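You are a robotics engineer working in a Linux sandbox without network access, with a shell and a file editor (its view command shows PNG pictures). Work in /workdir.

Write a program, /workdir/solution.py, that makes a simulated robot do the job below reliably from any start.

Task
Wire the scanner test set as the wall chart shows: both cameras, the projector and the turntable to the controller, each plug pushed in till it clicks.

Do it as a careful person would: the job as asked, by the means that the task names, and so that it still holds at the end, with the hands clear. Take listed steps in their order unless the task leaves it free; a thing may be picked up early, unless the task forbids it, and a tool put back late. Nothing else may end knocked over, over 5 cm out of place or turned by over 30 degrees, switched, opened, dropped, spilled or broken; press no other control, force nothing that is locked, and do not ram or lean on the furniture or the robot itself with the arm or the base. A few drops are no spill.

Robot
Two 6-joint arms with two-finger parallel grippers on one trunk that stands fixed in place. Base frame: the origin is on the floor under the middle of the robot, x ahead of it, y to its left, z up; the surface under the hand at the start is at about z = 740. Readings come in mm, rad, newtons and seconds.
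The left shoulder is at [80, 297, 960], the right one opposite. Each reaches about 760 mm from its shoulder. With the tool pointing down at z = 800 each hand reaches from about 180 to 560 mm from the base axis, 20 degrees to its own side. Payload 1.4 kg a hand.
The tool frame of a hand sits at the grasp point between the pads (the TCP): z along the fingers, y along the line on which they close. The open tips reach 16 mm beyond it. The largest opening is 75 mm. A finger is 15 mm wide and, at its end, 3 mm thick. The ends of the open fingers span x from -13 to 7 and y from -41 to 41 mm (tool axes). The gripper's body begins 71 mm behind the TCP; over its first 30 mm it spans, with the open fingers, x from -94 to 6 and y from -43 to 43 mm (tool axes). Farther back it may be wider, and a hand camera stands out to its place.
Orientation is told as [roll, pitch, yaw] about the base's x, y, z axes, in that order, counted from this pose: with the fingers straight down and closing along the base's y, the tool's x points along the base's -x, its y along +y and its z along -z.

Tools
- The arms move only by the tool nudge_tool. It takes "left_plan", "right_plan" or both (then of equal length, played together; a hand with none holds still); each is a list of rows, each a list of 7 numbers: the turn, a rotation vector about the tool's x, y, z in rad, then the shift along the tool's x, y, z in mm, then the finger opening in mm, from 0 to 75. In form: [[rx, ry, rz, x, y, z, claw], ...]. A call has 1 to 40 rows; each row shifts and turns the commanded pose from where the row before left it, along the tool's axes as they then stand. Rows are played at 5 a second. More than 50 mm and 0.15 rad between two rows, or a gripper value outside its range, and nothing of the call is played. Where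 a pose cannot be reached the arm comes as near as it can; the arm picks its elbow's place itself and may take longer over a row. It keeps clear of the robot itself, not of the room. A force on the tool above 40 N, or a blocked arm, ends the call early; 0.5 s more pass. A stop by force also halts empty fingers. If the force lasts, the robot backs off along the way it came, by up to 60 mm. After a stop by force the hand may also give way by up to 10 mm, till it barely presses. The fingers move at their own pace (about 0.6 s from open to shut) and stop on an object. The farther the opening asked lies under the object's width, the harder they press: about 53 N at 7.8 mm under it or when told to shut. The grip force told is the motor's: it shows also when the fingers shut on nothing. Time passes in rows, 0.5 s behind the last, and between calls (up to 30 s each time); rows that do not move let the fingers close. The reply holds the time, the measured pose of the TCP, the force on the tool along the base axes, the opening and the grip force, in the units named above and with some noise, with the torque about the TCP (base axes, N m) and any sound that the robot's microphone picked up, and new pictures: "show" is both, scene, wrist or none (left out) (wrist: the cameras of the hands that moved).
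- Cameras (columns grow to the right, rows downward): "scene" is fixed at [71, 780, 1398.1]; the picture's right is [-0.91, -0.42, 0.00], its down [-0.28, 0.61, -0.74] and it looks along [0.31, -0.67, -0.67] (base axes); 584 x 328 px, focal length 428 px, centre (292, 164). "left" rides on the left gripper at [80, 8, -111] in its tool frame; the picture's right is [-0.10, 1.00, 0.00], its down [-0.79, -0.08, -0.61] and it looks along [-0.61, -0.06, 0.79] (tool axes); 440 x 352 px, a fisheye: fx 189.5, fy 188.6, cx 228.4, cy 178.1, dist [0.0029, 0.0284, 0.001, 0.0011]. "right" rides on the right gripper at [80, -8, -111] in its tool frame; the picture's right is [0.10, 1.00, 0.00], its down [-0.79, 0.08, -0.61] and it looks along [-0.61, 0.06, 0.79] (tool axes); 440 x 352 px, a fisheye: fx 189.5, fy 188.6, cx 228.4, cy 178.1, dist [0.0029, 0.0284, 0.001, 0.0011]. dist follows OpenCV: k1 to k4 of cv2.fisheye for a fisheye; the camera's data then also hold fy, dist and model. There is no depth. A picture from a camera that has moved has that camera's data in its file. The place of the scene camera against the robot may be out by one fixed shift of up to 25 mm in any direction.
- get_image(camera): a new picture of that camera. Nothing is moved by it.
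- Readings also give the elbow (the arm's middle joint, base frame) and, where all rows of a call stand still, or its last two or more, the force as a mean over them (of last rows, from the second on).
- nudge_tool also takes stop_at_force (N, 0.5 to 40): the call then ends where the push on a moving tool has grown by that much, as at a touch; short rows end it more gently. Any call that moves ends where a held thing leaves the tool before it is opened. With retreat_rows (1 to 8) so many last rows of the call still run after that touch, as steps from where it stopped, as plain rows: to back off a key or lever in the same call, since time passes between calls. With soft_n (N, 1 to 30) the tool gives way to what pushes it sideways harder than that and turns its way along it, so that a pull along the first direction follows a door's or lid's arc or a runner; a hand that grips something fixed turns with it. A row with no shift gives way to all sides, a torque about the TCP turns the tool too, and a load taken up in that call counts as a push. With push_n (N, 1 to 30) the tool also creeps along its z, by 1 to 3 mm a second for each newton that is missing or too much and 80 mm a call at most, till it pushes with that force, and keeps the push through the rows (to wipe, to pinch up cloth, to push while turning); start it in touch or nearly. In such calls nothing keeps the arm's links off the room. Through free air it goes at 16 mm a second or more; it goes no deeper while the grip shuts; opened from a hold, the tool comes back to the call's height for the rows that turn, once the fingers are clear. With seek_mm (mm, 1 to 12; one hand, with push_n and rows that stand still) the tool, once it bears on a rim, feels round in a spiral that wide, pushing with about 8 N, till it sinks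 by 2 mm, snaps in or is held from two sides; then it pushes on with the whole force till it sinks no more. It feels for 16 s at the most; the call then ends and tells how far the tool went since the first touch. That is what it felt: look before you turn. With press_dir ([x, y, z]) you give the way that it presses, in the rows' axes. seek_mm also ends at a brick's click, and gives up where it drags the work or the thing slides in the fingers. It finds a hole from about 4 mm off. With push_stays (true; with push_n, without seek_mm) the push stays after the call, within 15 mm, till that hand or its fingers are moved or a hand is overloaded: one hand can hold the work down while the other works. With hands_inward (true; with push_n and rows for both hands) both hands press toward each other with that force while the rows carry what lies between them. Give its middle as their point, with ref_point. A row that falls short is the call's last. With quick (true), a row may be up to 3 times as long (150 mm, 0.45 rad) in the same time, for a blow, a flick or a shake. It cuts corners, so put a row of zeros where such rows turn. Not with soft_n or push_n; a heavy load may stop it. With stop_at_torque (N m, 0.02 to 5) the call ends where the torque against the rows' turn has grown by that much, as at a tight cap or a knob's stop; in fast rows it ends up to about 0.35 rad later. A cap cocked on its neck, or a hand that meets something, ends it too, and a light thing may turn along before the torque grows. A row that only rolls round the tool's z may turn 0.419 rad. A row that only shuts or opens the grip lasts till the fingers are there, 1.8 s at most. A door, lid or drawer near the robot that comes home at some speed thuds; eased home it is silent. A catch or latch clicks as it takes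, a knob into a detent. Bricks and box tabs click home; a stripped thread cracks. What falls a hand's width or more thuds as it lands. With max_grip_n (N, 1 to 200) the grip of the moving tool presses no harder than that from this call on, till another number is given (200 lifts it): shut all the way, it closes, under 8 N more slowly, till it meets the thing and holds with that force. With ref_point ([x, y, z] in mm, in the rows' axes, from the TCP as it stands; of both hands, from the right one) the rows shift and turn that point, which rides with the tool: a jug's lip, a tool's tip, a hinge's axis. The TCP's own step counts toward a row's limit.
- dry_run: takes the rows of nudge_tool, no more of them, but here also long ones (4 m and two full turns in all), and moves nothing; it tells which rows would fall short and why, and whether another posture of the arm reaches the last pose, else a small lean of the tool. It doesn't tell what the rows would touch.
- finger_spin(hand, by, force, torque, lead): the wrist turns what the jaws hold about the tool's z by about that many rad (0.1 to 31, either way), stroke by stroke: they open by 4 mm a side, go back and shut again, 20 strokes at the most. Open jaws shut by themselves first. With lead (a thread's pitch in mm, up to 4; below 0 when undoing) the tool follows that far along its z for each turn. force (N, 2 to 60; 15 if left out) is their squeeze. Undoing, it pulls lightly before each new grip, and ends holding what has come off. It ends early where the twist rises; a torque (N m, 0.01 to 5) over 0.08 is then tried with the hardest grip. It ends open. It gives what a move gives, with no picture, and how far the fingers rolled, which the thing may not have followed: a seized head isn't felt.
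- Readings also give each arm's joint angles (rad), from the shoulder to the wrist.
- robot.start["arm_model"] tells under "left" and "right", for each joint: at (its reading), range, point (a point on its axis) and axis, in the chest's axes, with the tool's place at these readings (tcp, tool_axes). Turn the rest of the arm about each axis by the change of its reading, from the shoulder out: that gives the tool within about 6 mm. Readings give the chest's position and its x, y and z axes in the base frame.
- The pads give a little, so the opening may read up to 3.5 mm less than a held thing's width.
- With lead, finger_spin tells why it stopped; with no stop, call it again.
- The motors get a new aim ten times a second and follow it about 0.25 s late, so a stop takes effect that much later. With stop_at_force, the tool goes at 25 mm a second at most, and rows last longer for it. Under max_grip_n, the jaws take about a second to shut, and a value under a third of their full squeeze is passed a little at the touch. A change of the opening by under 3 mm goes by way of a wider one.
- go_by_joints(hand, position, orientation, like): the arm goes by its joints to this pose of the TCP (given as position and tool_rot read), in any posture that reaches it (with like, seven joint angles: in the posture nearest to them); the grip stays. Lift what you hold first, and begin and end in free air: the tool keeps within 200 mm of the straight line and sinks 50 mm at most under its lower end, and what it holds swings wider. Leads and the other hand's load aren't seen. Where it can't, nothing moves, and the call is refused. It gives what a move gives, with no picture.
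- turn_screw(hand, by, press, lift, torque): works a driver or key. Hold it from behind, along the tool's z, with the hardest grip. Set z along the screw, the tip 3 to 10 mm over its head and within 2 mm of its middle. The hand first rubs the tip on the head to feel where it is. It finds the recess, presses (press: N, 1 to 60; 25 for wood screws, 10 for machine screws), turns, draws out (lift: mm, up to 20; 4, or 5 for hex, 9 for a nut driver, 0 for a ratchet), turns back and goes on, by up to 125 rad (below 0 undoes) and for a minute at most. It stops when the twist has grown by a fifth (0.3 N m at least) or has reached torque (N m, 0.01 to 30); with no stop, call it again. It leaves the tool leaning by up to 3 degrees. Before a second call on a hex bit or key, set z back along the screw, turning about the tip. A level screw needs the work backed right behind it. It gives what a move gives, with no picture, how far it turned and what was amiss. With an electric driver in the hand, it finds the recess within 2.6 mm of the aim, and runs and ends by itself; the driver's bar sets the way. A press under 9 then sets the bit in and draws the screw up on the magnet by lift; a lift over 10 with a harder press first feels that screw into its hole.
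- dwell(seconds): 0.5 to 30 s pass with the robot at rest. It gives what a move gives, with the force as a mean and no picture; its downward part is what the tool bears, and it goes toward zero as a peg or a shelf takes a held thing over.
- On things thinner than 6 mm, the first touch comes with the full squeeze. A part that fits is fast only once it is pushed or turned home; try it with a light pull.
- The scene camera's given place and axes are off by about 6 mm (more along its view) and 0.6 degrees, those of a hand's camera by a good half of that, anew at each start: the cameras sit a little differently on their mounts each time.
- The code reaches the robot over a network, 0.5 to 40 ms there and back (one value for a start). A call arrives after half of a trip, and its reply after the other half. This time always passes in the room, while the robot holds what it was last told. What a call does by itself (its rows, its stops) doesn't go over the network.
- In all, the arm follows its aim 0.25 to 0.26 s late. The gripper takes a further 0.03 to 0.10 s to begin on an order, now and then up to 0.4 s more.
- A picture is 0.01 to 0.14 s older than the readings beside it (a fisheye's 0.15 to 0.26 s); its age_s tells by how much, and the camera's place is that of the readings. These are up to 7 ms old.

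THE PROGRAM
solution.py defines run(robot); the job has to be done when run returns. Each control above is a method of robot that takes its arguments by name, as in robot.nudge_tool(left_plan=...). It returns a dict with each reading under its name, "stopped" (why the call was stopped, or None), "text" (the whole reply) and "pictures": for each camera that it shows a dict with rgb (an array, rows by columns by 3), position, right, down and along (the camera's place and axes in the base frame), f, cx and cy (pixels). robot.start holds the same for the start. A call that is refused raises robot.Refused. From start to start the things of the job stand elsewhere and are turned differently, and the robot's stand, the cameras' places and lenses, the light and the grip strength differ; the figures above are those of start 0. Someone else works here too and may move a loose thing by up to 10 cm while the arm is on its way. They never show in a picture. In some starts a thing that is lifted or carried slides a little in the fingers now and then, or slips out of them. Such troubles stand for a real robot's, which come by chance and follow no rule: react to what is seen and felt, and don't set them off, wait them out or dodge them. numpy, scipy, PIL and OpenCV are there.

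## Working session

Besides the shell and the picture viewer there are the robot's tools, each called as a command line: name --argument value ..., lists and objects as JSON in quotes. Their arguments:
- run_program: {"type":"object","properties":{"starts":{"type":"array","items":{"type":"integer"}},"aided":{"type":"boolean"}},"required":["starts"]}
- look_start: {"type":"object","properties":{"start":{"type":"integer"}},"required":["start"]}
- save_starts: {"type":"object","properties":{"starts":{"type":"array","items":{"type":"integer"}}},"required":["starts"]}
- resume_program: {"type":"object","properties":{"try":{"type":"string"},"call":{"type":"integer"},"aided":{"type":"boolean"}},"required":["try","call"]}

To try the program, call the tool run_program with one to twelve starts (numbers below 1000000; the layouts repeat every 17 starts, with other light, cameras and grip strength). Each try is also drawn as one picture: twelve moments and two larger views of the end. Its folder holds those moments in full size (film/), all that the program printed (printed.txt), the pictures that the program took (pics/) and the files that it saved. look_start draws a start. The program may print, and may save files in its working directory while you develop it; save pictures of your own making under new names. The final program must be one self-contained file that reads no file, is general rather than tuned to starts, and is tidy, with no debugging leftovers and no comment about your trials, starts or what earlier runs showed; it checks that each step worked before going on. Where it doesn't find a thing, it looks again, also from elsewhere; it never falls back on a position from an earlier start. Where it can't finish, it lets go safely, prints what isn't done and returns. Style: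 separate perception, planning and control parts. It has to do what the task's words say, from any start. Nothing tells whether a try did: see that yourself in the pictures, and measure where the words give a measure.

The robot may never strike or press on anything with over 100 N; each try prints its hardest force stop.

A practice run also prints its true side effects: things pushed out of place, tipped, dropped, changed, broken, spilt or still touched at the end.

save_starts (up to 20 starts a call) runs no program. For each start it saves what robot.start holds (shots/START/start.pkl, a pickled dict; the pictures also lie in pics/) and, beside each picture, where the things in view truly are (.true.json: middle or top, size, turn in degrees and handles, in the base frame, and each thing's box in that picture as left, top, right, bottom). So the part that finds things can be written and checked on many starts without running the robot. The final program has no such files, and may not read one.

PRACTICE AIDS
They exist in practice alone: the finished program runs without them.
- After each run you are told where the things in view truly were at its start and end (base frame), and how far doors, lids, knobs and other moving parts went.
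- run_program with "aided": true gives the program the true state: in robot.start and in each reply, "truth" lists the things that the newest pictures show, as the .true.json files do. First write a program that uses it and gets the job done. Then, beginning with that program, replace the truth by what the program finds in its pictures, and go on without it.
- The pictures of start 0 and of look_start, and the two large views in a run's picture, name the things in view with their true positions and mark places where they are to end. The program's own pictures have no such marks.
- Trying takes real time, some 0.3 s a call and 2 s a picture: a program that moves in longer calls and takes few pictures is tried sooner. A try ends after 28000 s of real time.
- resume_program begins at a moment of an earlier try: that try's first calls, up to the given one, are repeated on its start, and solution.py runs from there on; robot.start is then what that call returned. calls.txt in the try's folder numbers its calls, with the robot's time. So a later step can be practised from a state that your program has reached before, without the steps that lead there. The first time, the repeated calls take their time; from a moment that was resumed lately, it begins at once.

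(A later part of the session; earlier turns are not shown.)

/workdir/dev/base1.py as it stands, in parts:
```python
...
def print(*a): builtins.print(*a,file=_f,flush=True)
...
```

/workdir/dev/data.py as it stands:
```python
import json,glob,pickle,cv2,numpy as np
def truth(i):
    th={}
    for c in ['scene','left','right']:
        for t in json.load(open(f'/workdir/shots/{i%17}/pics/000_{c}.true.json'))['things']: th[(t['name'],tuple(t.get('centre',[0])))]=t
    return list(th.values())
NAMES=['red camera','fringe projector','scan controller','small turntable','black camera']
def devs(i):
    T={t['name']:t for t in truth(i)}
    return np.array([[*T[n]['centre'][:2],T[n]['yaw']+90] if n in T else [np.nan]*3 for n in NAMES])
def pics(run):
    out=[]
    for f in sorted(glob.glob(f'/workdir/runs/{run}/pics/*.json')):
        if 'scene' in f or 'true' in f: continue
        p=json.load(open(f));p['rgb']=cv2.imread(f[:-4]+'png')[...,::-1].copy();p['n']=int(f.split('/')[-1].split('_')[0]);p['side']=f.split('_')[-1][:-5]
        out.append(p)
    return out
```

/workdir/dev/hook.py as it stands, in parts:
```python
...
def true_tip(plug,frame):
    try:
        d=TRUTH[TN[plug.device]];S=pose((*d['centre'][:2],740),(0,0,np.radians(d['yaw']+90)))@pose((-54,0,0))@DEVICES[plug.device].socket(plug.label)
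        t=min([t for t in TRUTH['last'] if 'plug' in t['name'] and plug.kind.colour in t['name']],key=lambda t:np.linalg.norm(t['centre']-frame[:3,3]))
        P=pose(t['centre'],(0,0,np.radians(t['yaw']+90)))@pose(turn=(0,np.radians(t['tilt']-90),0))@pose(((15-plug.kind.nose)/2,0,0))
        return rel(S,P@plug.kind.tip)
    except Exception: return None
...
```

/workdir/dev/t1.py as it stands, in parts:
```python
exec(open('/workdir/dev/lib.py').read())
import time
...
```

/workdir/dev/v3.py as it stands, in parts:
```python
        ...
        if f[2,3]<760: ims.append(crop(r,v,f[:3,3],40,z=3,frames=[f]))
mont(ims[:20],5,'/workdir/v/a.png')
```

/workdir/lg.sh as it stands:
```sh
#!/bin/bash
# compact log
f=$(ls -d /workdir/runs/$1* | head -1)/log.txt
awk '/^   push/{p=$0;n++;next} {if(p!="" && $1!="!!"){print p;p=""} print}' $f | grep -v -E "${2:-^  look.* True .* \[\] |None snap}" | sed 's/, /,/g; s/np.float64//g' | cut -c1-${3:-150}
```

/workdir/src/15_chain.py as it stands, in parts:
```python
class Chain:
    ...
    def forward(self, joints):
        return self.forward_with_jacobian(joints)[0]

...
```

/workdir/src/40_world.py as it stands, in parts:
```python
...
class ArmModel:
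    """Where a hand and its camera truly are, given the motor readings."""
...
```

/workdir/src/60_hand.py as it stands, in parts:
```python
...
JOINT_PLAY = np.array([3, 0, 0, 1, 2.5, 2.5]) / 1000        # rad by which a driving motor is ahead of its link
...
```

run_program --starts '[18,19,22,25,29,31]' --aided true

```text
start 18: the program ran to its end; ended at 326 s after 289 calls; force stops 0; side effects: none; picture: runs/014_start18/film.png
truly, at the start (base frame, mm): green data lead middle [308.0, 272.0, 743.0]; green data plug middle [402.0, 103.0, 748.0], turned -91.0 degrees; green data plug middle [410.0, 435.0, 748.0], turned -91.0 degrees; grey trigger lead middle [365.0, 214.0, 744.0]; grey trigger plug middle [450.0, 176.0, 748.0], turned -67.0 degrees; grey trigger plug middle [397.0, 302.0, 748.0], turned -67.0 degrees; red drive lead middle [368.0, -68.0, 744.0]; red drive plug middle [448.0, -21.0, 748.0], turned -107.0 degrees; red drive plug middle [408.0, -152.0, 748.0], turned -107.0 degrees; green data lead middle [280.0, -128.0, 743.0]; green data plug middle [336.0, 56.0, 748.0], turned -76.0 degrees; green data plug middle [416.0, -266.0, 748.0], turned -76.0 degrees; fringe projector middle [558.0, 290.0, 795.0], turned -91.0 degrees; scan controller middle [568.0, 73.0, 784.0], turned -86.0 degrees; small turntable middle [563.0, -126.0, 787.0], turned -89.0 degrees; black camera middle [561.0, -249.0, 795.0], turned -93.0 degrees
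truly, at the end (base frame, mm): green data lead middle [399.0, 262.0, 759.0]; green data plug middle [495.0, 96.0, 780.0], turned -87.0 degrees; green data plug middle [486.0, 431.0, 781.0], turned -92.0 degrees; grey trigger lead middle [425.0, 220.0, 775.0]; grey trigger plug middle [490.0, 152.0, 780.0], turned -87.0 degrees; grey trigger plug middle [486.0, 291.0, 780.0], turned -90.0 degrees; red drive lead middle [429.0, -73.0, 775.0]; red drive plug middle [502.0, -16.0, 780.0], turned -87.0 degrees; red drive plug middle [490.0, -128.0, 781.0], turned -88.0 degrees; green data lead middle [382.0, -102.0, 759.0]; green data plug middle [499.0, 40.0, 780.0], turned -86.0 degrees; green data plug middle [490.0, -246.0, 781.0], turned -92.0 degrees; red camera middle [557.0, 429.0, 795.0], turned -92.0 degrees; fringe projector middle [558.0, 290.0, 795.0], turned -91.0 degrees; black camera middle [561.0, -249.0, 795.0], turned -93.0 degrees; camera lens middle [390.0, -665.0, 765.0], turned -90.0 degrees
All eight plugs are home.

start 19: the program ran to its end; ended at 322 s after 286 calls; force stops 0; side effects: none; picture: runs/014_start19/film.png
truly, at the start (base frame, mm): green data lead middle [344.0, 263.0, 743.0]; green data plug middle [430.0, 90.0, 748.0], turned -94.0 degrees; green data plug middle [454.0, 422.0, 748.0], turned -94.0 degrees; grey trigger lead middle [368.0, 186.0, 744.0]; grey trigger plug middle [446.0, 135.0, 748.0], turned -76.0 degrees; grey trigger plug middle [414.0, 267.0, 748.0], turned -77.0 degrees; red drive lead middle [361.0, -68.0, 744.0]; red drive plug middle [441.0, -20.0, 748.0], turned -107.0 degrees; red drive plug middle [403.0, -151.0, 748.0], turned -107.0 degrees; green data lead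 middle [304.0, -129.0, 743.0]; green data plug middle [375.0, 50.0, 748.0], turned -81.0 degrees; green data plug middle [427.0, -278.0, 748.0], turned -81.0 degrees; small turntable middle [572.0, -149.0, 787.0], turned -82.0 degrees; scan controller middle [566.0, 74.0, 784.0], turned -85.0 degrees; fringe projector middle [573.0, 284.0, 795.0], turned -89.0 degrees; red camera middle [572.0, 411.0, 795.0], turned -87.0 degrees
truly, at the end (base frame, mm): green data lead middle [395.0, 246.0, 759.0]; green data plug middle [494.0, 95.0, 780.0], turned -85.0 degrees; green data plug middle [501.0, 407.0, 781.0], turned -87.0 degrees; grey trigger lead middle [429.0, 215.0, 775.0]; grey trigger plug middle [487.0, 151.0, 780.0], turned -85.0 degrees; grey trigger plug middle [499.0, 282.0, 780.0], turned -88.0 degrees; red drive lead middle [440.0, -94.0, 776.0]; red drive plug middle [502.0, -17.0, 780.0], turned -84.0 degrees; red drive plug middle [500.0, -159.0, 780.0], turned -82.0 degrees; green data lead middle [406.0, -133.0, 759.0]; green data plug middle [499.0, 40.0, 780.0], turned -85.0 degrees; green data plug middle [504.0, -299.0, 781.0], turned -91.0 degrees; red camera middle [572.0, 411.0, 795.0], turned -87.0 degrees; fringe projector middle [573.0, 284.0, 795.0], turned -89.0 degrees; black camera middle [575.0, -301.0, 795.0], turned -92.0 degrees; camera lens middle [390.0, -665.0, 765.0], turned -90.0 degrees
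red plug for DRIVE on the controller: it did not click
All eight plugs are home.

start 22: the program ran to its end; ended at 302 s after 266 calls; force stops 0; side effects: none; picture: runs/014_start22/film.png
truly, at the start (base frame, mm): green data lead middle [356.0, 149.0, 743.0]; green data plug middle [475.0, -22.0, 748.0], turned -85.0 degrees; green data plug middle [447.0, 309.0, 748.0], turned -85.0 degrees; grey trigger lead middle [374.0, 66.0, 744.0]; grey trigger plug middle [462.0, 34.0, 748.0], turned -63.0 degrees; grey trigger plug middle [401.0, 155.0, 748.0], turned -63.0 degrees; red drive lead middle [387.0, -193.0, 744.0]; red drive plug middle [441.0, -118.0, 748.0], turned -83.0 degrees; red drive plug middle [459.0, -253.0, 748.0], turned -83.0 degrees; green data lead middle [289.0, -188.0, 743.0]; green data plug middle [391.0, -25.0, 748.0], turned -91.0 degrees; green data plug middle [383.0, -356.0, 748.0], turned -91.0 degrees; small turntable middle [574.0, -237.0, 787.0], turned -83.0 degrees; scan controller middle [579.0, -30.0, 784.0], turned -90.0 degrees; red dust cap middle [223.0, 730.0, 748.0], turned -90.0 degrees; red camera middle [571.0, 334.0, 795.0], turned -81.0 degrees
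truly, at the end (base frame, mm): green data lead middle [398.0, 167.0, 759.0]; green data plug middle [508.0, -3.0, 780.0], turned -89.0 degrees; green data plug middle [501.0, 323.0, 781.0], turned -81.0 degrees; grey trigger lead middle [432.0, 122.0, 776.0]; grey trigger plug middle [506.0, 54.0, 780.0], turned -90.0 degrees; grey trigger plug middle [481.0, 196.0, 781.0], turned -89.0 degrees; red drive lead middle [442.0, -183.0, 776.0]; red drive plug middle [506.0, -114.0, 780.0], turned -89.0 degrees; red drive plug middle [502.0, -246.0, 780.0], turned -83.0 degrees; green data lead middle [400.0, -218.0, 759.0]; green data plug middle [508.0, -58.0, 781.0], turned -89.0 degrees; green data plug middle [489.0, -379.0, 781.0], turned -89.0 degrees; black camera middle [561.0, -379.0, 795.0], turned -90.0 degrees; red camera middle [571.0, 334.0, 795.0], turned -81.0 degrees; small turntable middle [574.0, -237.0, 787.0], turned -83.0 degrees; fringe projector middle [554.0, 197.0, 795.0], turned -89.0 degrees
All eight plugs are home.

start 25: the program ran to its end; ended at 448 s after 417 calls; force stops 0; side effects: none; picture: runs/014_start25/film.png
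truly, at the start (base frame, mm): green data lead middle [288.0, 277.0, 743.0]; green data plug middle [358.0, 97.0, 748.0], turned -100.0 degrees; green data plug middle [411.0, 426.0, 748.0], turned -99.0 degrees; grey trigger lead middle [397.0, 144.0, 744.0]; grey trigger plug middle [466.0, 81.0, 748.0], turned -86.0 degrees; grey trigger plug middle [456.0, 217.0, 748.0], turned -86.0 degrees; red drive lead middle [391.0, -132.0, 744.0]; red drive plug middle [438.0, -52.0, 748.0], turned -77.0 degrees; red drive plug middle [467.0, -185.0, 748.0], turned -77.0 degrees; green data lead middle [350.0, -152.0, 743.0]; green data plug middle [445.0, 15.0, 748.0], turned -89.0 degrees; green data plug middle [450.0, -317.0, 748.0], turned -89.0 degrees; fringe projector middle [570.0, 284.0, 795.0], turned -97.0 degrees; camera lens middle [390.0, -665.0, 765.0], turned -90.0 degrees; scan controller middle [572.0, 80.0, 784.0], turned -88.0 degrees; black camera middle [558.0, -280.0, 795.0], turned -91.0 degrees
truly, at the end (base frame, mm): green data lead middle [404.0, 265.0, 759.0]; green data plug middle [500.0, 105.0, 780.0], turned -88.0 degrees; green data plug middle [505.0, 436.0, 781.0], turned -83.0 degrees; grey trigger lead middle [434.0, 230.0, 776.0]; grey trigger plug middle [496.0, 161.0, 780.0], turned -88.0 degrees; grey trigger plug middle [497.0, 293.0, 780.0], turned -97.0 degrees; red drive lead middle [442.0, -81.0, 773.0]; red drive plug middle [502.0, -7.0, 779.0], turned -87.0 degrees; red drive plug middle [507.0, -150.0, 780.0], turned -90.0 degrees; green data lead middle [409.0, -118.0, 759.0]; green data plug middle [501.0, 49.0, 780.0], turned -88.0 degrees; green data plug middle [510.0, -281.0, 781.0], turned -90.0 degrees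; fringe projector middle [570.0, 284.0, 795.0], turned -97.0 degrees; red camera middle [576.0, 446.0, 795.0], turned -82.0 degrees; black camera middle [581.0, -282.0, 795.0], turned -90.0 degrees; camera lens middle [390.0, -665.0, 765.0], turned -90.0 degrees
green plug for CAM B on the black camera: it did not click
All eight plugs are home.

start 29: the program ran to its end; ended at 355 s after 321 calls; force stops 0; side effects: none; picture: runs/014_start29/film.png
truly, at the start (base frame, mm): green data lead middle [236.0, 211.0, 743.0]; green data plug middle [343.0, 50.0, 748.0], turned -87.0 degrees; green data plug middle [326.0, 382.0, 748.0], turned -87.0 degrees; grey trigger lead middle [315.0, 210.0, 744.0]; grey trigger plug middle [352.0, 125.0, 748.0], turned -109.0 degrees; grey trigger plug middle [398.0, 253.0, 748.0], turned -109.0 degrees; red drive lead middle [322.0, -100.0, 744.0]; red drive plug middle [411.0, -72.0, 748.0], turned -120.0 degrees; red drive plug middle [343.0, -190.0, 748.0], turned -120.0 degrees; green data lead middle [247.0, -172.0, 743.0]; green data plug middle [333.0, 1.0, 748.0], turned -86.0 degrees; green data plug middle [357.0, -330.0, 748.0], turned -86.0 degrees; small turntable middle [502.0, -190.0, 787.0], turned -90.0 degrees; scan controller middle [529.0, 20.0, 784.0], turned -90.0 degrees; fringe projector middle [520.0, 225.0, 795.0], turned -95.0 degrees; black camera middle [521.0, -349.0, 795.0], turned -94.0 degrees
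truly, at the end (base frame, mm): green data lead middle [350.0, 200.0, 759.0]; green data plug middle [457.0, 48.0, 780.0], turned -89.0 degrees; green data plug middle [451.0, 360.0, 781.0], turned -86.0 degrees; grey trigger lead middle [388.0, 169.0, 775.0]; grey trigger plug middle [458.0, 104.0, 780.0], turned -90.0 degrees; grey trigger plug middle [447.0, 232.0, 780.0], turned -95.0 degrees; red drive lead middle [379.0, -123.0, 775.0]; red drive plug middle [458.0, -64.0, 780.0], turned -91.0 degrees; red drive plug middle [428.0, -190.0, 780.0], turned -90.0 degrees; green data lead middle [360.0, -174.0, 759.0]; green data plug middle [459.0, -8.0, 781.0], turned -89.0 degrees; green data plug middle [451.0, -345.0, 781.0], turned -93.0 degrees; red camera middle [522.0, 364.0, 795.0], turned -86.0 degrees; black camera middle [521.0, -349.0, 795.0], turned -94.0 degrees; fringe projector middle [519.0, 225.0, 795.0], turned -95.0 degrees; small turntable middle [502.0, -190.0, 787.0], turned -90.0 degrees
All eight plugs are home.

start 31: the program ran to its end; ended at 487 s after 451 calls; force stops 0; side effects: none; picture: runs/014_start31/film.png
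truly, at the start (base frame, mm): green data lead middle [256.0, 202.0, 741.0]; green data plug middle [324.0, 23.0, 748.0], turned -99.0 degrees; green data plug middle [381.0, 349.0, 748.0], turned -100.0 degrees; grey trigger lead middle [367.0, 150.0, 744.0]; grey trigger plug middle [450.0, 106.0, 748.0], turned -71.0 degrees; grey trigger plug middle [406.0, 235.0, 748.0], turned -71.0 degrees; red drive lead middle [343.0, -152.0, 744.0]; red drive plug middle [389.0, -71.0, 748.0], turned -77.0 degrees; red drive plug middle [420.0, -204.0, 748.0], turned -77.0 degrees; green data lead middle [326.0, -133.0, 743.0]; green data plug middle [457.0, 9.0, 748.0], turned -103.0 degrees; green data plug middle [386.0, -316.0, 748.0], turned -102.0 degrees; small turntable middle [572.0, -186.0, 787.0], turned -92.0 degrees; fringe projector middle [574.0, 223.0, 795.0], turned -92.0 degrees; scan controller middle [569.0, 23.0, 784.0], turned -85.0 degrees; black camera middle [579.0, -340.0, 795.0], turned -90.0 degrees
truly, at the end (base frame, mm): green data lead middle [412.0, 211.0, 759.0]; green data plug middle [496.0, 44.0, 780.0], turned -85.0 degrees; green data plug middle [510.0, 382.0, 781.0], turned -90.0 degrees; grey trigger lead middle [431.0, 163.0, 775.0]; grey trigger plug middle [489.0, 100.0, 780.0], turned -85.0 degrees; grey trigger plug middle [501.0, 226.0, 780.0], turned -92.0 degrees; red drive lead middle [435.0, -126.0, 775.0]; red drive plug middle [504.0, -67.0, 780.0], turned -86.0 degrees; red drive plug middle [499.0, -184.0, 781.0], turned -90.0 degrees; green data lead middle [406.0, -179.0, 758.0]; green data plug middle [501.0, -11.0, 780.0], turned -85.0 degrees; green data plug middle [510.0, -339.0, 781.0], turned -91.0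 degrees; red camera middle [581.0, 382.0, 795.0], turned -90.0 degrees; black camera middle [581.0, -340.0, 795.0], turned -90.0 degrees; fringe projector middle [574.0, 223.0, 795.0], turned -92.0 degrees; small turntable middle [572.0, -186.0, 787.0], turned -92.0 degrees
green plug for CAM B on the controller: it did not click
green plug for CAM B on the controller: it did not click
green plug for CAM A on the controller: it did not click
green plug for CAM A on the controller: it slipped out of the fingers
All eight plugs are home.
```

```bash
cd /workdir; for r in 18 19 22 25 29 31; do f=runs/014_start$r/log.txt; echo $r $(grep -c '^   push 1 ' $f) pushes $(grep -c SLID $f) slid $(grep -c 'False' $f) unplaced $(tail -1 $f); grep -E '!!|\?\?' $f | grep -v 'None snap' | cut -c1-200; done; ./lg.sh 014_start19 '^  look.* True .* \[\] |follow|locate|down|held' 130 | awk '/== red plug for DRIVE on the controller/{p=1} /== red plug for DRIVE on the turn/{p=0} p'
```

```text
18 8 pushes 0 slid 0 unplaced real 456 cpu 22
19 8 pushes 0 slid 0 unplaced real 445 cpu 24
22 8 pushes 0 slid 0 unplaced real 421 cpu 22
25 15 pushes 1 slid 0 unplaced real 662 cpu 32
   !! 206 stopped in row 2 (right hand): the arm was blocked (hand on something outside); the commanded pose is now the measured one None
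   !! 263 stopped in row 2 (right hand): the arm was blocked (hand on something outside); the commanded pose is now the measured one None
   !! 298 stopped in row 2 (right hand): the arm was blocked (hand on something outside); the commanded pose is now the measured one None
   !! 316 stopped in row 2 (right hand): the arm was blocked (hand on something outside); the commanded pose is now the measured one None
29 8 pushes 2 slid 0 unplaced real 490 cpu 23
31 11 pushes 0 slid 0 unplaced real 722 cpu 37
   !! 258 stopped in row 2 (right hand): the arm was blocked; the commanded pose is now the measured one None
   !! 342 stopped in row 15 (left hand): the held thing left the tool; the commanded pose is now the measured one None
== red plug for DRIVE on the controller 443,-17,-18 call 85
   gripped 17.2 [-0.1,0.0,-0.5,0.0,-0.1,0.0] est [-51.2,-8.6,-32.9,1.0,-0.0,-22.1] true [-51.6,-8.9,-32.0,0.0,0.0,-21.0]
   tip [-19.5,0.8,-4.9,0.2,-0.9,-0.1] true [-20.7,1.1,-5.0,0.0,0.0,1.0] 
   tip [-1.4,2.7,8.0,0.4,-0.8,-0.2] true [-2.5,2.5,8.0,0.0,0.0,1.0] 
   tip [-13.0,-3.4,-6.1,-0.4,0.9,-0.3] true [-13.0,-3.6,-4.5,0.0,-1.0,1.0] 
   tip [-4.5,1.7,3.6,0.1,-0.7,0.2] true [-5.6,1.3,3.0,0.0,0.0,2.0] 
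   tip [-5.9,0.1,-0.4,-0.2,-0.0,0.2] true [-6.7,0.4,0.5,0.0,-1.0,2.0] 
   SETBACK it did not click
== red plug for DRIVE on the controller 446,-15,-15 call 112
   gripped 17.2 [-0.2,0.0,-0.6,0.0,0.3,0.0] est [-50.5,-3.2,-32.6,2.2,-0.0,-15.0] true [-50.4,-3.6,-32.0,0.0,0.0,-14.0]
   tip [-21.6,1.6,1.0,0.1,-0.5,0.4] true [-21.7,1.2,1.0,0.0,0.0,1.0] 
   tip [-5.2,1.9,1.9,0.2,-0.0,0.1] true [-5.6,0.8,2.0,0.0,0.0,1.0] 
   !! 134 None snap
   push 11 [12.9,0.1,1.8,0.1,-0.7,-0.1] [-18.   -6.1   0.5] 17.2
   seated? DRIVE controller 0.84 [0.0,-0.2,-0.1,-0.1,-0.1,0.2]
```

```bash
cd /workdir && ./lg.sh 014_start25 '^  look.* True .* \[\] |follow|locate|down|held|None snap' 110 | sed 's/the commanded pose.*//' | awk '/== red plug for DRIVE on the turn/{p=1} p' | head -90
```

```text
== red plug for DRIVE on the turntable 470,-176,11 call 122
   gripped 17.1 [-0.1,0.0,-1.1,0.0,0.3,0.0] est [-28.8,-18.9,-32.9,1.5,-0.5,-18.5] true [-28.4,-19.7,-32.0,0.0
   tip [-15.3,4.6,3.9,0.4,-1.4,0.5] true [-15.0,4.5,4.0,0.0,0.0,1.0] 
   tip [-6.0,1.0,1.1,0.1,0.4,0.3] true [-7.0,0.5,2.5,0.0,-1.0,1.0] 
   push 11 [13.0,-0.4,1.7,0.1,-0.6,-0.3] [-19.7  -1.7   1.8] 17.1
   seated? DRIVE turntable 0.88 [-1.0,0.2,0.0,-0.2,-0.2,0.3]
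== green plug for CAM B on the controller 446,21,-1 call 151
   gripped 16.8 [-5.9,0.0,-7.5,0.0,1.5,0.0] est [-45.8,-35.8,-32.9,-1.0,0.3,-1.4] true [-46.8,-36.5,-32.0,0.0,
   tip [-22.0,-2.9,1.5,0.1,-3.1,-0.4] true [-22.7,-4.8,1.0,0.0,0.0,-1.0] 
   tip [-4.8,-0.9,1.4,0.1,0.6,-0.1] true [-7.6,-1.4,3.5,-0.0,-3.0,-1.0] 
   push 11 [17.3,0.2,1.6,0.1,-0.3,0.2] [-24.2   4.9   3.2] 16.8
   seated? CAM B controller 0.87 [-1.3,0.3,0.0,0.2,-0.6,0.1]
== green plug for CAM B on the black camera 453,-310,-22 call 180
   gripped 17.1 [-0.7,0.0,-2.9,0.0,0.7,0.0] est [-23.9,-38.5,-32.6,0.5,-0.5,-12.4] true [-22.6,-38.0,-32.0,0.0
   tip [-18.3,2.5,5.2,-0.1,-17.8,0.3] true [-20.3,1.7,-7.6,-0.1,13.0,1.0] SLID
   tip [0.3,2.1,4.9,0.1,-1.7,0.1] true [-5.6,2.0,9.1,0.0,-4.0,1.0] 
   tip [-8.7,0.7,0.2,-0.1,0.5,0.1] true [-10.7,-0.1,6.1,0.1,-6.0,1.0] 
   !! 206 stopped in row 2 (right hand): the arm was blocked (hand on something outside); 
   push 14 [28.5,-0.3,-0.1,-0.3,2.4,0.3] [-0.5  0.1  1.5] 16.8
   tip [21.7,-6.3,-0.6,-0.2,2.8,-7.0] true [3.2,0.0,8.1,0.0,-8.0,0.0] 
   pull 0 [21.9 -6.4 -0.1] [ 8.6  0.3 -0.4]
   pull 2 [ 2.1 -3.5 -9.6] [ 5.  -0.3 -2.2]
   pull 4 [-37.8   1.1 -24.2] [ 6.2 -0.2 -3.6]
   tip [2.4,1.4,0.6,0.1,-1.8,-0.0] true [-18.8,3.6,4.1,0.2,-4.0,7.0] 
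   push 17 [27.5,-1.2,-0.9,-0.2,-0.3,0.1] [-32.2  -3.9   3.8] 16.8
   tip [14.3,2.2,-3.0,-0.5,1.3,-1.7] true [0.1,4.6,4.6,0.4,-7.0,7.0] 
   pull 0 [ 9.1  2.2 -7.8] [ 8.5  0.7 -3.1]
   pull 2 [-10.3   4.1 -19.8] [ 6.9  0.9 -2. ]
   tip [-10.9,1.0,5.1,-0.1,-1.5,8.5] true [-11.9,1.6,9.1,0.3,-4.0,9.0] 
   tip [-0.1,0.7,4.2,0.1,-0.5,-0.2] true [-0.6,0.0,9.1,0.0,-4.0,0.0] 
   push 17 [11.3,-0.5,2.4,0.0,-0.0,-0.4] [-30.6  -0.2  -0.4] 16.8
   tip [5.2,-0.3,-0.5,-0.1,1.4,-0.9] true [4.3,-1.0,6.1,0.0,-6.0,0.0] 
   pull 0 [ 5.1 -0.2 -0.2] [ 8.4  0.5 -1.1]
   pull 2 [-7.   0.8 -4.2] [ 5.9  0.7 -1.1]
   tip [0.3,0.1,4.6,0.1,-1.2,0.2] true [-0.6,0.5,8.1,0.0,-4.0,1.0] 
   tip [-1.3,2.6,1.8,-0.3,-0.8,0.1] true [-2.6,1.5,6.1,0.0,-4.0,1.0] 
   !! 263 stopped in row 2 (right hand): the arm was blocked (hand on something outside); 
   push 14 [5.9,0.3,0.3,-0.1,1.3,-0.3] [0.6 0.2 0.8] 16.8
   tip [4.9,-0.3,-0.5,-0.1,1.7,-0.5] true [4.3,0.0,6.6,0.0,-7.0,0.0] 
   pull 0 [ 4.9 -0.5  0.1] [ 7.8 -0.4 -1. ]
   pull 2 [-9.7 -0.6 -5.6] [ 5.6  0.5 -2.1]
   tip [0.2,-0.5,3.8,0.0,-1.1,-0.1] true [-1.6,0.5,8.1,0.0,-4.0,1.0] 
   push 17 [12.0,-1.4,1.8,0.1,-0.4,-0.2] [-33.8   0.8   5.2] 16.8
   tip [5.3,-0.1,-0.6,0.0,1.1,0.4] true [4.3,0.5,6.1,0.1,-6.0,1.0] 
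   pull 0 [ 5.3 -0.2  0.3] [ 7.3 -0.4 -2.2]
   pull 2 [ 4.2 -0.2  0. ] [ 9.8 -0.3 -2.2]
   pull 4 [-35.6  -1.9 -16.8] [ 3.9 -0.1 -3.1]
   !! 298 stopped in row 2 (right hand): the arm was blocked (hand on something outside); 
   push 15.5 [6.1,-0.1,-0.9,-0.1,0.8,-0.2] [-0.7  1.   2.6] 16.8
   tip [4.9,0.2,-0.4,-0.1,0.3,-0.4] true [4.4,0.5,4.6,0.0,-5.0,1.0] 
   pull 0 [4.9 0.7 0. ] [ 7.6  0.3 -0.6]
   pull 2 [4.2 0.4 0. ] [ 8.9  1.2 -0.7]
   pull 4 [-34.5  -1.1 -17.3] [ 4.2 -0.6 -2.9]
   tip [0.1,1.5,6.2,0.1,-1.4,0.8] true [-0.5,1.5,9.5,0.0,-3.0,1.0] 
   !! 316 stopped in row 2 (right hand): the arm was blocked (hand on something outside); 
   push 15.5 [5.5,-1.1,1.0,-0.0,1.1,-0.5] [-1.2  0.8 -0.8] 16.8
   tip [4.3,-0.1,-0.5,0.2,2.1,-0.9] true [3.3,0.0,6.1,0.0,-6.0,0.0] 
   pull 0 [4.2 0.9 0. ] [ 8.1  0.9 -0.5]
   pull 2 [-13.4   1.2  -7.1] [ 6.6 -0.1 -3. ]
   SETBACK it did not click
== green plug for CAM B on the black camera 459,-309,-14 call 326
   gripped 17.1 [-2.0,0.0,-0.2,0.0,0.2,0.0] est [-46.4,-42.0,-32.4,-0.3,-0.3,-16.6] true [-44.6,-42.1,-32.0,0.
   tip [-15.2,-0.5,3.9,-0.1,-2.0,0.2] true [-13.5,-1.0,4.5,0.0,1.0,0.0] 
   tip [-1.9,-0.5,4.7,0.2,-1.3,-0.3] true [-0.5,0.0,4.5,0.0,-1.0,0.0] 
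   tip [-5.5,-0.2,-0.4,-0.2,-1.1,0.3] true [-3.5,0.0,2.0,0.0,-2.0,0.0] 
   push 14 [14.2,-0.2,1.6,-0.2,-0.7,0.0] [-27.2   0.8   2.2] 17.1
   seated? CAM B black camera 0.86 [-1.2,0.5,0.2,-0.1,-0.7,-0.2]
== green plug for CAM A on the controller 357,101,-10 call 356
   gripped 17.1 [-1.1,0.0,-0.6,0.0,0.5,0.0] est [-129.1,-10.4,-32.8,-0.5,-0.0,-11.8] true [-130.5,-11.7,-32.0,
   tip [-19.4,3.0,1.6,0.1,-1.5,0.9] true [-20.5,2.2,1.0,0.0,0.0,1.0] 
   tip [-3.4,-0.8,-0.6,-0.3,0.8,-0.2] true [-5.6,-0.9,0.5,0.0,-1.0,0.0] 
   push 11 [17.3,0.3,1.1,-0.0,-0.6,0.2] [-18.5   2.    2. ] 17.1
   seated? CAM A controller 0.86 [-0.0,0.4,-0.1,-0.1,-0.5,-0.6]
== green plug for CAM A on the red camera 408,432,-9 call 383
   gripped 17.1 [1.6,0.0,-0.7,0.0,0.0,0.0] est [-83.3,-1.8,-32.2,-2.5,-0.3,-7.6] true [-82.8,0.0,-32.0,0.0,0.0
   tip [-23.0,1.5,0.3,0.6,-0.3,0.2] true [-23.1,2.9,0.5,0.0,-1.0,0.0] 
   tip [-8.1,0.2,1.0,0.2,-3.7,0.5] true [-7.3,0.6,-0.5,0.0,-1.0,0.0] 
   push 11 [14.3,-0.5,3.1,-0.2,-0.4,0.1] [-22.4  -4.6   6.2] 17.1
   seated? CAM A red camera 0.88 [-1.2,0.4,0.1,0.4,-1.1,0.3]
   seated? LIGHT controller 0.6 [-0.1,0.0,-0.0,0.0,-0.4,0.5]
   seated? LIGHT projector 0.82 [-0.9,0.5,0.2,0.1,-0.1,0.0]
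   seated? CAM A controller 0.71 [-0.3,-0.1,0.1,0.1,-0.2,0.0]
   seated? CAM A red camera 0.55 [-0.9,0.5,0.6,-0.0,0.8,-0.3]
   seated? DRIVE controller 0.87 [-3.4,-0.1,-0.1,-0.0,-0.5,0.3]
   seated? DRIVE turntable 0.87 [-0.6,-0.0,-0.1,-0.3,0.2,-0.2]
   seated? CAM B controller 0.79 [-2.6,0.0,-0.0,-0.1,-0.1,0.0]
   seated? CAM B black camera 0.79 [-1.0,-0.2,0.3,0.1,0.5,0.3]
real 662 cpu 32
```

```bash
cd /workdir && ./lg.sh 014_start31 '^  look.* True .* \[\] |follow|locate|down|held|None snap' 110 | sed 's/the commanded pose.*//' | awk '/== green/{p=1} p' | head -90
```

```text
== green plug for CAM B on the controller 449,8,-17 call 149
   gripped 17.0 [-3.8,0.0,-3.4,0.0,0.6,0.0] est [-29.5,17.0,-32.9,0.4,0.3,-18.4] true [-30.7,16.2,-32.0,0.0,0.
   tip [-26.0,-0.3,-13.8,-0.6,1.6,-0.5] true [-26.4,-0.5,-11.5,-0.0,-1.0,0.0] 
   tip [-16.0,0.9,-5.6,-0.4,-0.4,0.3] true [-16.4,0.1,-5.0,0.0,0.0,1.0] 
   tip [-2.2,0.1,7.0,0.7,-1.3,-0.3] true [-3.3,-0.5,7.0,0.0,0.0,-0.0] 
   tip [-2.9,0.2,6.7,0.4,-0.5,-0.1] true [-4.3,0.1,6.0,0.0,0.0,1.0] 
   tip [-1.6,0.6,6.6,0.4,-0.6,-0.2] true [-1.2,0.3,7.0,0.0,0.0,-0.0] 
   SETBACK it did not click
== green plug for CAM B on the controller 456,12,-14 call 175
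   gripped 17.0 [0.3,0.0,-1.5,0.0,0.5,0.0] est [-27.4,11.9,-32.7,-2.1,0.8,-16.7] true [-26.0,10.8,-32.0,0.0,0.
   tip [-18.9,1.6,2.7,-0.4,-1.9,-0.0] true [-18.2,1.8,1.5,0.0,1.0,0.0] 
   tip [-6.2,-4.2,2.5,-0.2,-0.0,0.0] true [-6.7,-4.3,2.5,-0.0,-1.0,0.0] 
   tip [-9.8,0.1,-3.6,0.3,0.1,-0.0] true [-7.4,-1.2,-2.5,-0.0,-1.0,0.0] 
   tip [-3.3,-3.8,4.2,-0.3,-0.2,-0.2] true [-2.6,-3.6,3.5,-0.0,-1.0,0.0] 
   tip [-7.3,0.9,-3.3,0.5,0.3,-0.1] true [-6.2,0.7,-2.0,-0.0,-2.0,0.0] 
   SETBACK it did not click
== green plug for CAM B on the controller 453,10,-12 call 200
   gripped 17.0 [-1.1,0.0,-1.1,0.0,0.4,0.0] est [-27.1,12.9,-32.6,-3.2,0.9,-15.4] true [-25.7,12.3,-32.0,0.0,0
   tip [-18.3,-1.5,6.0,-0.4,-1.8,-0.5] true [-17.4,-1.3,5.0,0.0,0.0,-0.0] 
   tip [-6.8,-2.7,1.2,-0.0,-0.8,-0.3] true [-6.5,-2.3,1.5,-0.0,-1.0,0.0] 
   push 12.5 [17.1,3.2,2.0,0.6,-0.6,0.4] [-22.    5.6   5.5] 17.0
   seated? CAM B controller 0.87 [-0.7,-0.1,0.1,0.2,-0.4,-0.6]
== green plug for CAM B on the black camera 383,-317,-13 call 229
   gripped 17.0 [-3.7,0.0,-1.6,0.0,0.7,0.0] est [-107.2,22.2,-32.2,-0.0,-0.8,-3.6] true [-108.5,19.5,-32.0,0.0
   tip [-18.0,-1.5,4.3,0.1,-3.7,0.4] true [-18.5,-2.5,4.0,0.0,0.0,1.0] 
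   tip [-2.1,-4.7,2.8,-0.2,1.4,-0.1] true [-4.5,-6.0,4.5,0.0,-3.0,0.0] 
   tip [-8.9,-3.8,-5.2,-0.2,1.1,-0.4] true [-7.5,-4.0,-2.0,0.0,-2.0,0.0] 
   tip [-5.7,-1.8,-1.8,-0.1,-3.2,-0.2] true [-5.5,-3.0,-1.0,0.0,-2.0,0.0] 
   !! 258 stopped in row 2 (right hand): the arm was blocked; 
   push 15.5 [11.0,2.4,0.3,-0.1,-1.2,0.3] [-0.4  0.   1.1] 17.0
   tip [9.3,0.4,-0.5,-0.2,3.1,1.2] true [8.4,0.5,4.1,0.0,-4.0,1.0] 
   pull 0 [ 9.1 -0.2  0.3] [ 7.3  0.3 -5.1]
   pull 2 [ 8.3 -0.2  0. ] [11.7 -0.8 -6.4]
   pull 4 [-20.9   1.7 -12.7] [ 4.4  1.1 -2.5]
   tip [-0.1,0.1,3.8,-0.1,-1.5,0.1] true [-1.5,-0.5,3.0,0.0,0.0,-1.0] 
   tip [-0.8,-0.8,2.0,-0.3,-1.0,0.0] true [-1.5,-1.5,2.5,-0.0,-1.0,-1.0] 
   push 7 [15.1,-0.3,1.3,-0.4,-0.7,-0.0] [-17.9   0.3   6.2] 17.0
   seated? CAM B black camera 0.85 [-0.1,0.5,0.1,-0.2,0.2,-0.9]
== green plug for CAM A on the controller 325,-16,77 call 278
   lay at 358,18,6 grasp pitch 20
   gripped 17.0 [-1.5,0.0,-0.9,0.0,0.1,0.0] est [-169.9,-23.7,-32.0,-1.1,-0.2,-20.6] true [-169.3,-25.7,-32.0,
== green plug for CAM A on the controller 360,19,6 call 306
   gripped 17.4 [-4.8,0.0,-1.6,0.0,0.5,0.0] est [-117.5,-21.9,-32.6,-3.2,0.4,-6.3] true [-116.6,-22.1,-32.5,0.
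   tip [-13.9,1.3,4.8,-0.1,-3.8,0.3] true [-13.4,1.1,3.5,-0.0,1.0,1.0] 
   tip [-1.1,2.2,4.6,-0.5,-0.1,0.7] true [-1.2,3.0,5.0,0.0,-2.0,1.0] 
   tip [-2.4,4.1,-1.6,-0.3,0.4,0.9] true [-2.1,4.1,-1.0,0.0,-2.0,1.0] 
   tip [-2.6,3.1,-3.4,-0.0,0.4,0.6] true [-3.2,3.2,-2.0,0.0,-2.0,1.0] 
   tip [-5.1,3.6,-4.9,0.4,-0.1,0.4] true [-5.2,3.4,-3.0,0.0,-2.0,1.0] 
   SETBACK it did not click
== green plug for CAM A on the controller 364,16,1 call 330
   gripped 17.0 [-4.4,0.0,-0.8,0.0,0.4,0.0] est [-114.8,-27.5,-32.2,-2.9,0.2,-8.8] true [-113.2,-28.0,-32.0,0.
   SETBACK it slipped out of the fingers
== green plug for CAM A on the controller 443,41,5 call 345
   gripped 17.0 [5.2,0.0,-0.7,0.0,0.4,0.0] est [-59.4,-7.4,-32.8,0.4,0.1,1.3] true [-61.5,-10.3,-32.0,0.0,0.0,
   tip [-27.0,-11.1,5.0,-0.3,-1.7,-1.1] true [-28.5,-12.2,4.5,0.0,1.0,-2.0] 
   tip [-18.8,-3.9,0.1,0.3,-1.3,-1.2] true [-20.8,-4.3,0.5,-0.0,-1.0,-1.0] 
   tip [-7.7,-2.9,0.5,-0.0,-0.0,-0.6] true [-9.7,-3.3,2.0,-0.0,-2.0,-1.0] 
   push 17 [7.8,2.0,0.4,0.5,-0.2,0.3] [-30.9   6.6   6. ] 17.0
   tip [1.3,-2.4,-2.5,0.5,1.9,-0.2] true [0.3,-3.2,0.5,-0.0,-3.0,-1.0] 
   pull 0 [-11.7 -13.   -5.5] [ 6.1 -5.5 -2. ]
   tip [-7.7,-3.7,-2.4,0.3,-0.6,-1.0] true [-8.8,-4.4,-1.5,-0.0,-1.0,-1.0] 
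   push 11 [17.6,2.5,0.5,0.4,-0.6,0.5] [-22.    6.6   5.2] 17.0
   seated? CAM A controller 0.87 [-0.3,-0.1,-0.0,-0.0,0.4,0.3]
== green plug for CAM A on the red camera 370,350,23 call 396
   gripped 17.0 [-4.2,0.0,-1.4,0.0,0.8,0.0] est [-115.1,-33.5,-32.3,-0.2,0.2,1.7] true [-114.5,-31.0,-32.0,0.0
   tip [-15.3,-2.9,4.9,0.3,-2.9,0.4] true [-14.5,-2.0,2.5,0.0,1.0,0.0] 
   tip [-2.7,1.3,3.5,0.1,0.2,-0.2] true [-3.5,1.5,3.0,-0.0,-2.0,-1.0] 
   push 17 [7.7,-0.6,0.3,-0.4,-0.2,-0.1] [-30.5  -4.1   4.6] 17.0
   tip [-2.3,-1.6,-5.2,-0.4,0.0,-0.8] true [0.5,-2.5,-4.0,-0.0,-2.0,-1.0] 
   pull 0 [-10.    5.1  -2.2] [ 7.2  1.8 -2.3]
   tip [-4.8,0.4,1.1,-0.0,-0.3,0.5] true [-2.5,0.0,2.0,0.0,-2.0,0.0] 
   push 11 [13.0,-0.2,2.1,-0.1,-0.7,-0.1] [-24.4  -1.3   7.2] 17.0
   seated? CAM A red camera 0.88 [-0.5,0.2,0.1,0.1,-0.7,-0.1]
   seated? LIGHT controller 0.58 [-0.7,-0.0,-0.0,-0.0,-0.0,-0.5]
   seated? LIGHT projector 0.88 [-0.5,0.0,-0.1,0.2,0.1,-0.1]
   seated? CAM A controller 0.79 [-0.8,-0.1,0.2,0.1,0.5,0.5]
   seated? CAM A red camera 0.62 [-0.9,0.3,0.5,-0.1,0.5,-0.4]
   seated? DRIVE controller 0.76 [-1.5,0.5,0.2,0.1,-0.2,-0.3]
   seated? DRIVE turntable 0.75 [-0.2,-0.4,0.0,-0.2,0.4,0.8]
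   seated? CAM B controller 0.73 [-1.2,0.1,0.1,-0.1,-0.3,0.1]
   seated? CAM B black camera 0.72 [-0.6,-0.2,0.3,0.1,0.5,0.2]
real 722 cpu 37
```

```bash
cd /workdir && sed -i "s/np.radians(t\['tilt'\]-90)/np.radians(90-t['tilt'])/" dev/hook.py dev/lib.py && cat > dev/m1.py <<'E'
exec(open('/workdir/dev/lib.py').read())
import matplotlib; matplotlib.use('Agg'); import matplotlib.pyplot as plt
runs=sys.argv[1:]
fig,ax=plt.subplots(len(runs),6,figsize=(18,3*len(runs)),squeeze=False)
for i,rs in enumerate(runs):
    run,side=rs.split(':')
    M=[m for m in pickle.load(open(f'/workdir/runs/{run}/moves.pkl','rb')) if m['side'][0]==side and m['free']]
    for j in range(6):
        for k,m in enumerate(M):
            d=m['q'][j]-m['q0'][j]; e=(m['aim'][j]-m['q'][j])*1000
            ax[i,j].plot(k,e,'o' if abs(d)>.02 else 's' if abs(d)>.004 else 'x',color='r' if d>0 else 'b',ms=4,mfc='none' if abs(d)<=.02 else None)
        ax[i,j].plot([1000*(m['sag'][j]+m['lag'][j]+JOINT_PLAY[j]) for m in M],'r',lw=.5);ax[i,j].plot([1000*(m['sag'][j]-m['lag'][j]-JOINT_PLAY[j]) for m in M],'b',lw=.5);ax[i,j].grid()
plt.tight_layout();plt.savefig('/workdir/v/a.png',dpi=85)
E
python dev/m1.py 014_start31:r 014_start31:l 014_start19:r 014_start25:r
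```

```text
Traceback (most recent call last):
  File "/workdir/dev/m1.py", line 2, in <module>
    import matplotlib; matplotlib.use('Agg'); import matplotlib.pyplot as plt
    ^^^^^^^^^^^^^^^^^
ModuleNotFoundError: No module named 'matplotlib'
```

View /workdir/v/a.png

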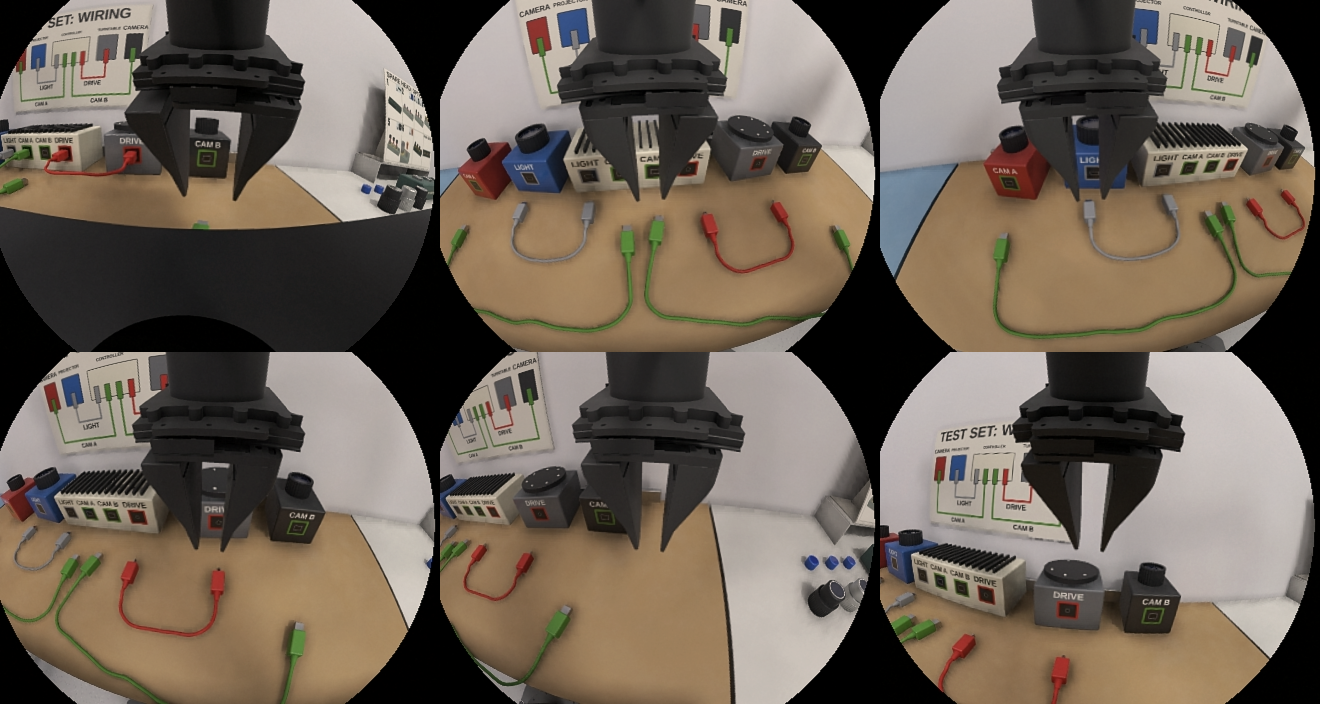

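```bash
cd /workdir && cat > dev/plot.py <<'E'
import numpy as np, cv2
class P:
    def __init__(s,xr,yr,w=260,h=220,title='',gy=10,gx=None):
        s.im=np.full((h,w,3),255,np.uint8);s.xr,s.yr,s.w,s.h=xr,yr,w,h
        for y in np.arange(np.ceil(yr[0]/gy),yr[1]/gy)*gy:
            s.line([xr[0],xr[1]],[y,y],(120,120,120) if y==0 else (225,225,225));cv2.putText(s.im,'%g'%y,s.p(xr[0],y),0,.3,(0,0,0))
        if gx:
            for x in np.arange(np.ceil(xr[0]/gx),xr[1]/gx)*gx: s.line([x,x],yr,(120,120,120) if x==0 else (225,225,225));cv2.putText(s.im,'%g'%x,(s.p(x,0)[0],h-3),0,.3,(0,0,0))
        cv2.putText(s.im,title,(30,12),0,.4,(0,0,0));cv2.rectangle(s.im,(0,0),(w-1,h-1),(0,0,0))
    def p(s,x,y): return int((x-s.xr[0])/(s.xr[1]-s.xr[0])*s.w),int((s.yr[1]-y)/(s.yr[1]-s.yr[0])*s.h)
    def line(s,x,y,c): cv2.polylines(s.im,[np.int32([s.p(a,b) for a,b in zip(x,y)])],False,c)
    def dot(s,x,y,c,r=2,fill=True): cv2.circle(s.im,s.p(x,y),r,c,-1 if fill else 1)
def save(rows): cv2.imwrite('/workdir/v/a.png',np.vstack([np.hstack([p.im for p in r]) for r in rows])[...,::-1])
E
cat > dev/m1.py <<'E'
exec(open('/workdir/dev/lib.py').read())
from plot import *
rows=[]
for i,rs in enumerate(sys.argv[1:]):
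    run,side=rs.split(':')
    M=[m for m in pickle.load(open(f'/workdir/runs/{run}/moves.pkl','rb')) if m['side'][0]==side and m['free']];row=[]
    for j in range(6):
        p=P((-3,len(M)),(-25,25) if j==0 else (-55,55),title=f'{rs} j{j}');row.append(p)
        for sg,c in ((1,(255,150,150)),(-1,(150,150,255))): p.line(range(1,len(M)+1),[1000*(m['sag'][j]+sg*(m['lag'][j]+JOINT_PLAY[j])) for m in M],c)
        for k,m in enumerate(M):
            d=m['q'][j]-m['q0'][j]; e=(m['aim'][j]-m['q'][j])*1000
            p.dot(k,e,(220,0,0) if d>0 else (0,0,220),2 if abs(d)>.004 else 0,abs(d)>.03)
    rows.append(row)
save(rows)
E
python dev/m1.py 014_start31:r 014_start31:l 014_start19:r 014_start25:r
```

```text
(no output)
```

View /workdir/v/a.png

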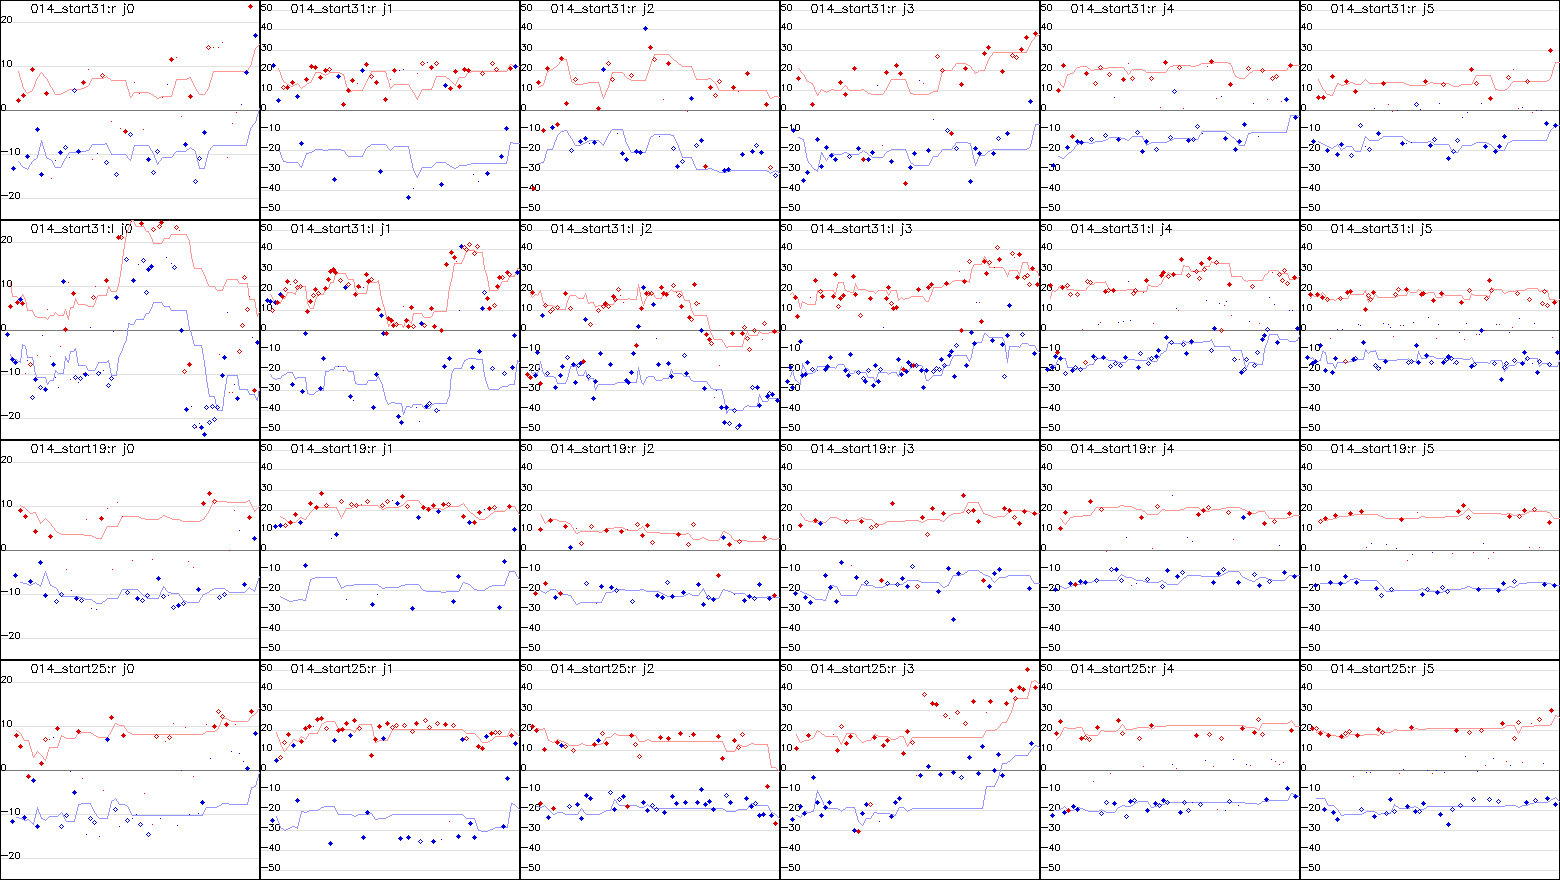

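```bash
cd /workdir && cat > dev/m2.py <<'E'
exec(open('/workdir/dev/lib.py').read())
run,side=sys.argv[1].split(':');a,b=int(sys.argv[2]),int(sys.argv[3])
s0=pickle.load(open(f'/workdir/runs/{run}/start.pkl','rb'));S=dict(l='left',r='right')[side];A=ArmModel(s0,S)
print([k for k in s0 if not k.startswith('right')],s0[S+'_tool_rot'],s0[S+'_position'])
for m in pickle.load(open(f'/workdir/runs/{run}/moves.pkl','rb')):
    if m['side']==S and a<=m['call']<=b: print(m['call'],'F' if m['free'] else 'p',len(m['path']),A.chain.forward(m['q'])[:3,3].round().astype(int),((m['q']-m['q0'])*1000).round().astype(int),((m['aim']-m['q'])*1000).round().astype(int))
E
python dev/m2.py 014_start31:l 72 175; sed -n 150,153p runs/014_start31/calls.txt | cut -c1-300
```

```text
['stopped', 'text', 'time_s', 'left_position', 'left_tool_rot', 'left_contact_force', 'left_torque', 'left_width', 'left_gripper_force', 'left_joint angles', 'left_elbow', 'chest position', 'chest axes', 'truth', 'pictures', 'arm_model'] [0.004, -0.005, -0.014] [295.9, 156.2, 988.5]
72 F 16 [469 226 800] [-111   14 -217   73 -291 -526] [ -8  17 -17  17 -13 -15]
74 F 4 [484 222 798] [ -3  56 -91  55 -10  -7] [-11  20 -26  28 -14 -14]
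76 F 2 [487 222 797] [ -1  16 -29  27   0  -3] [-13  18 -18  12   3   3]
77 p 1 [489 224 797] [ -6   3   1 -12  -2   0] [-10  15  -5 -49 -12   3]
78 p 1 [491 224 797] [ -2   4 -11  10  -2   0] [  5  16 -30 -37  11   2]
79 p 1 [491 223 798] [ 4  1 -2 -2  1  0] [  1  18 -40 -82  13   2]
80 p 1 [492 224 797] [-3  2 -2 -2  0  0] [-11  16 -50 -98  17   1]
81 p 1 [494 223 798] [ 0  4 -7 -2  2  0] [  -6   11  -61 -158   22    0]
82 p 1 [496 223 798] [-1  3 -9  7 -1 -2] [  -8   13  -79 -206    7    0]
83 p 1 [500 223 799] [  0  10 -16   0   5   0] [ -10    7  -83 -253   24   -1]
87 F 4 [499 223 835] [  1 -89 -47 137   1  -1] [ -4 -29 -17  16   4   2]
89 F 10 [338 390 951] [-530 -627  156  632 -216 -437] [ 11 -14 -16  17 -14  -6]
150 170.1 s dry_run
151 173.1 s nudge_tool
152 173.1 s get_image
153 173.5 s dry_run
```

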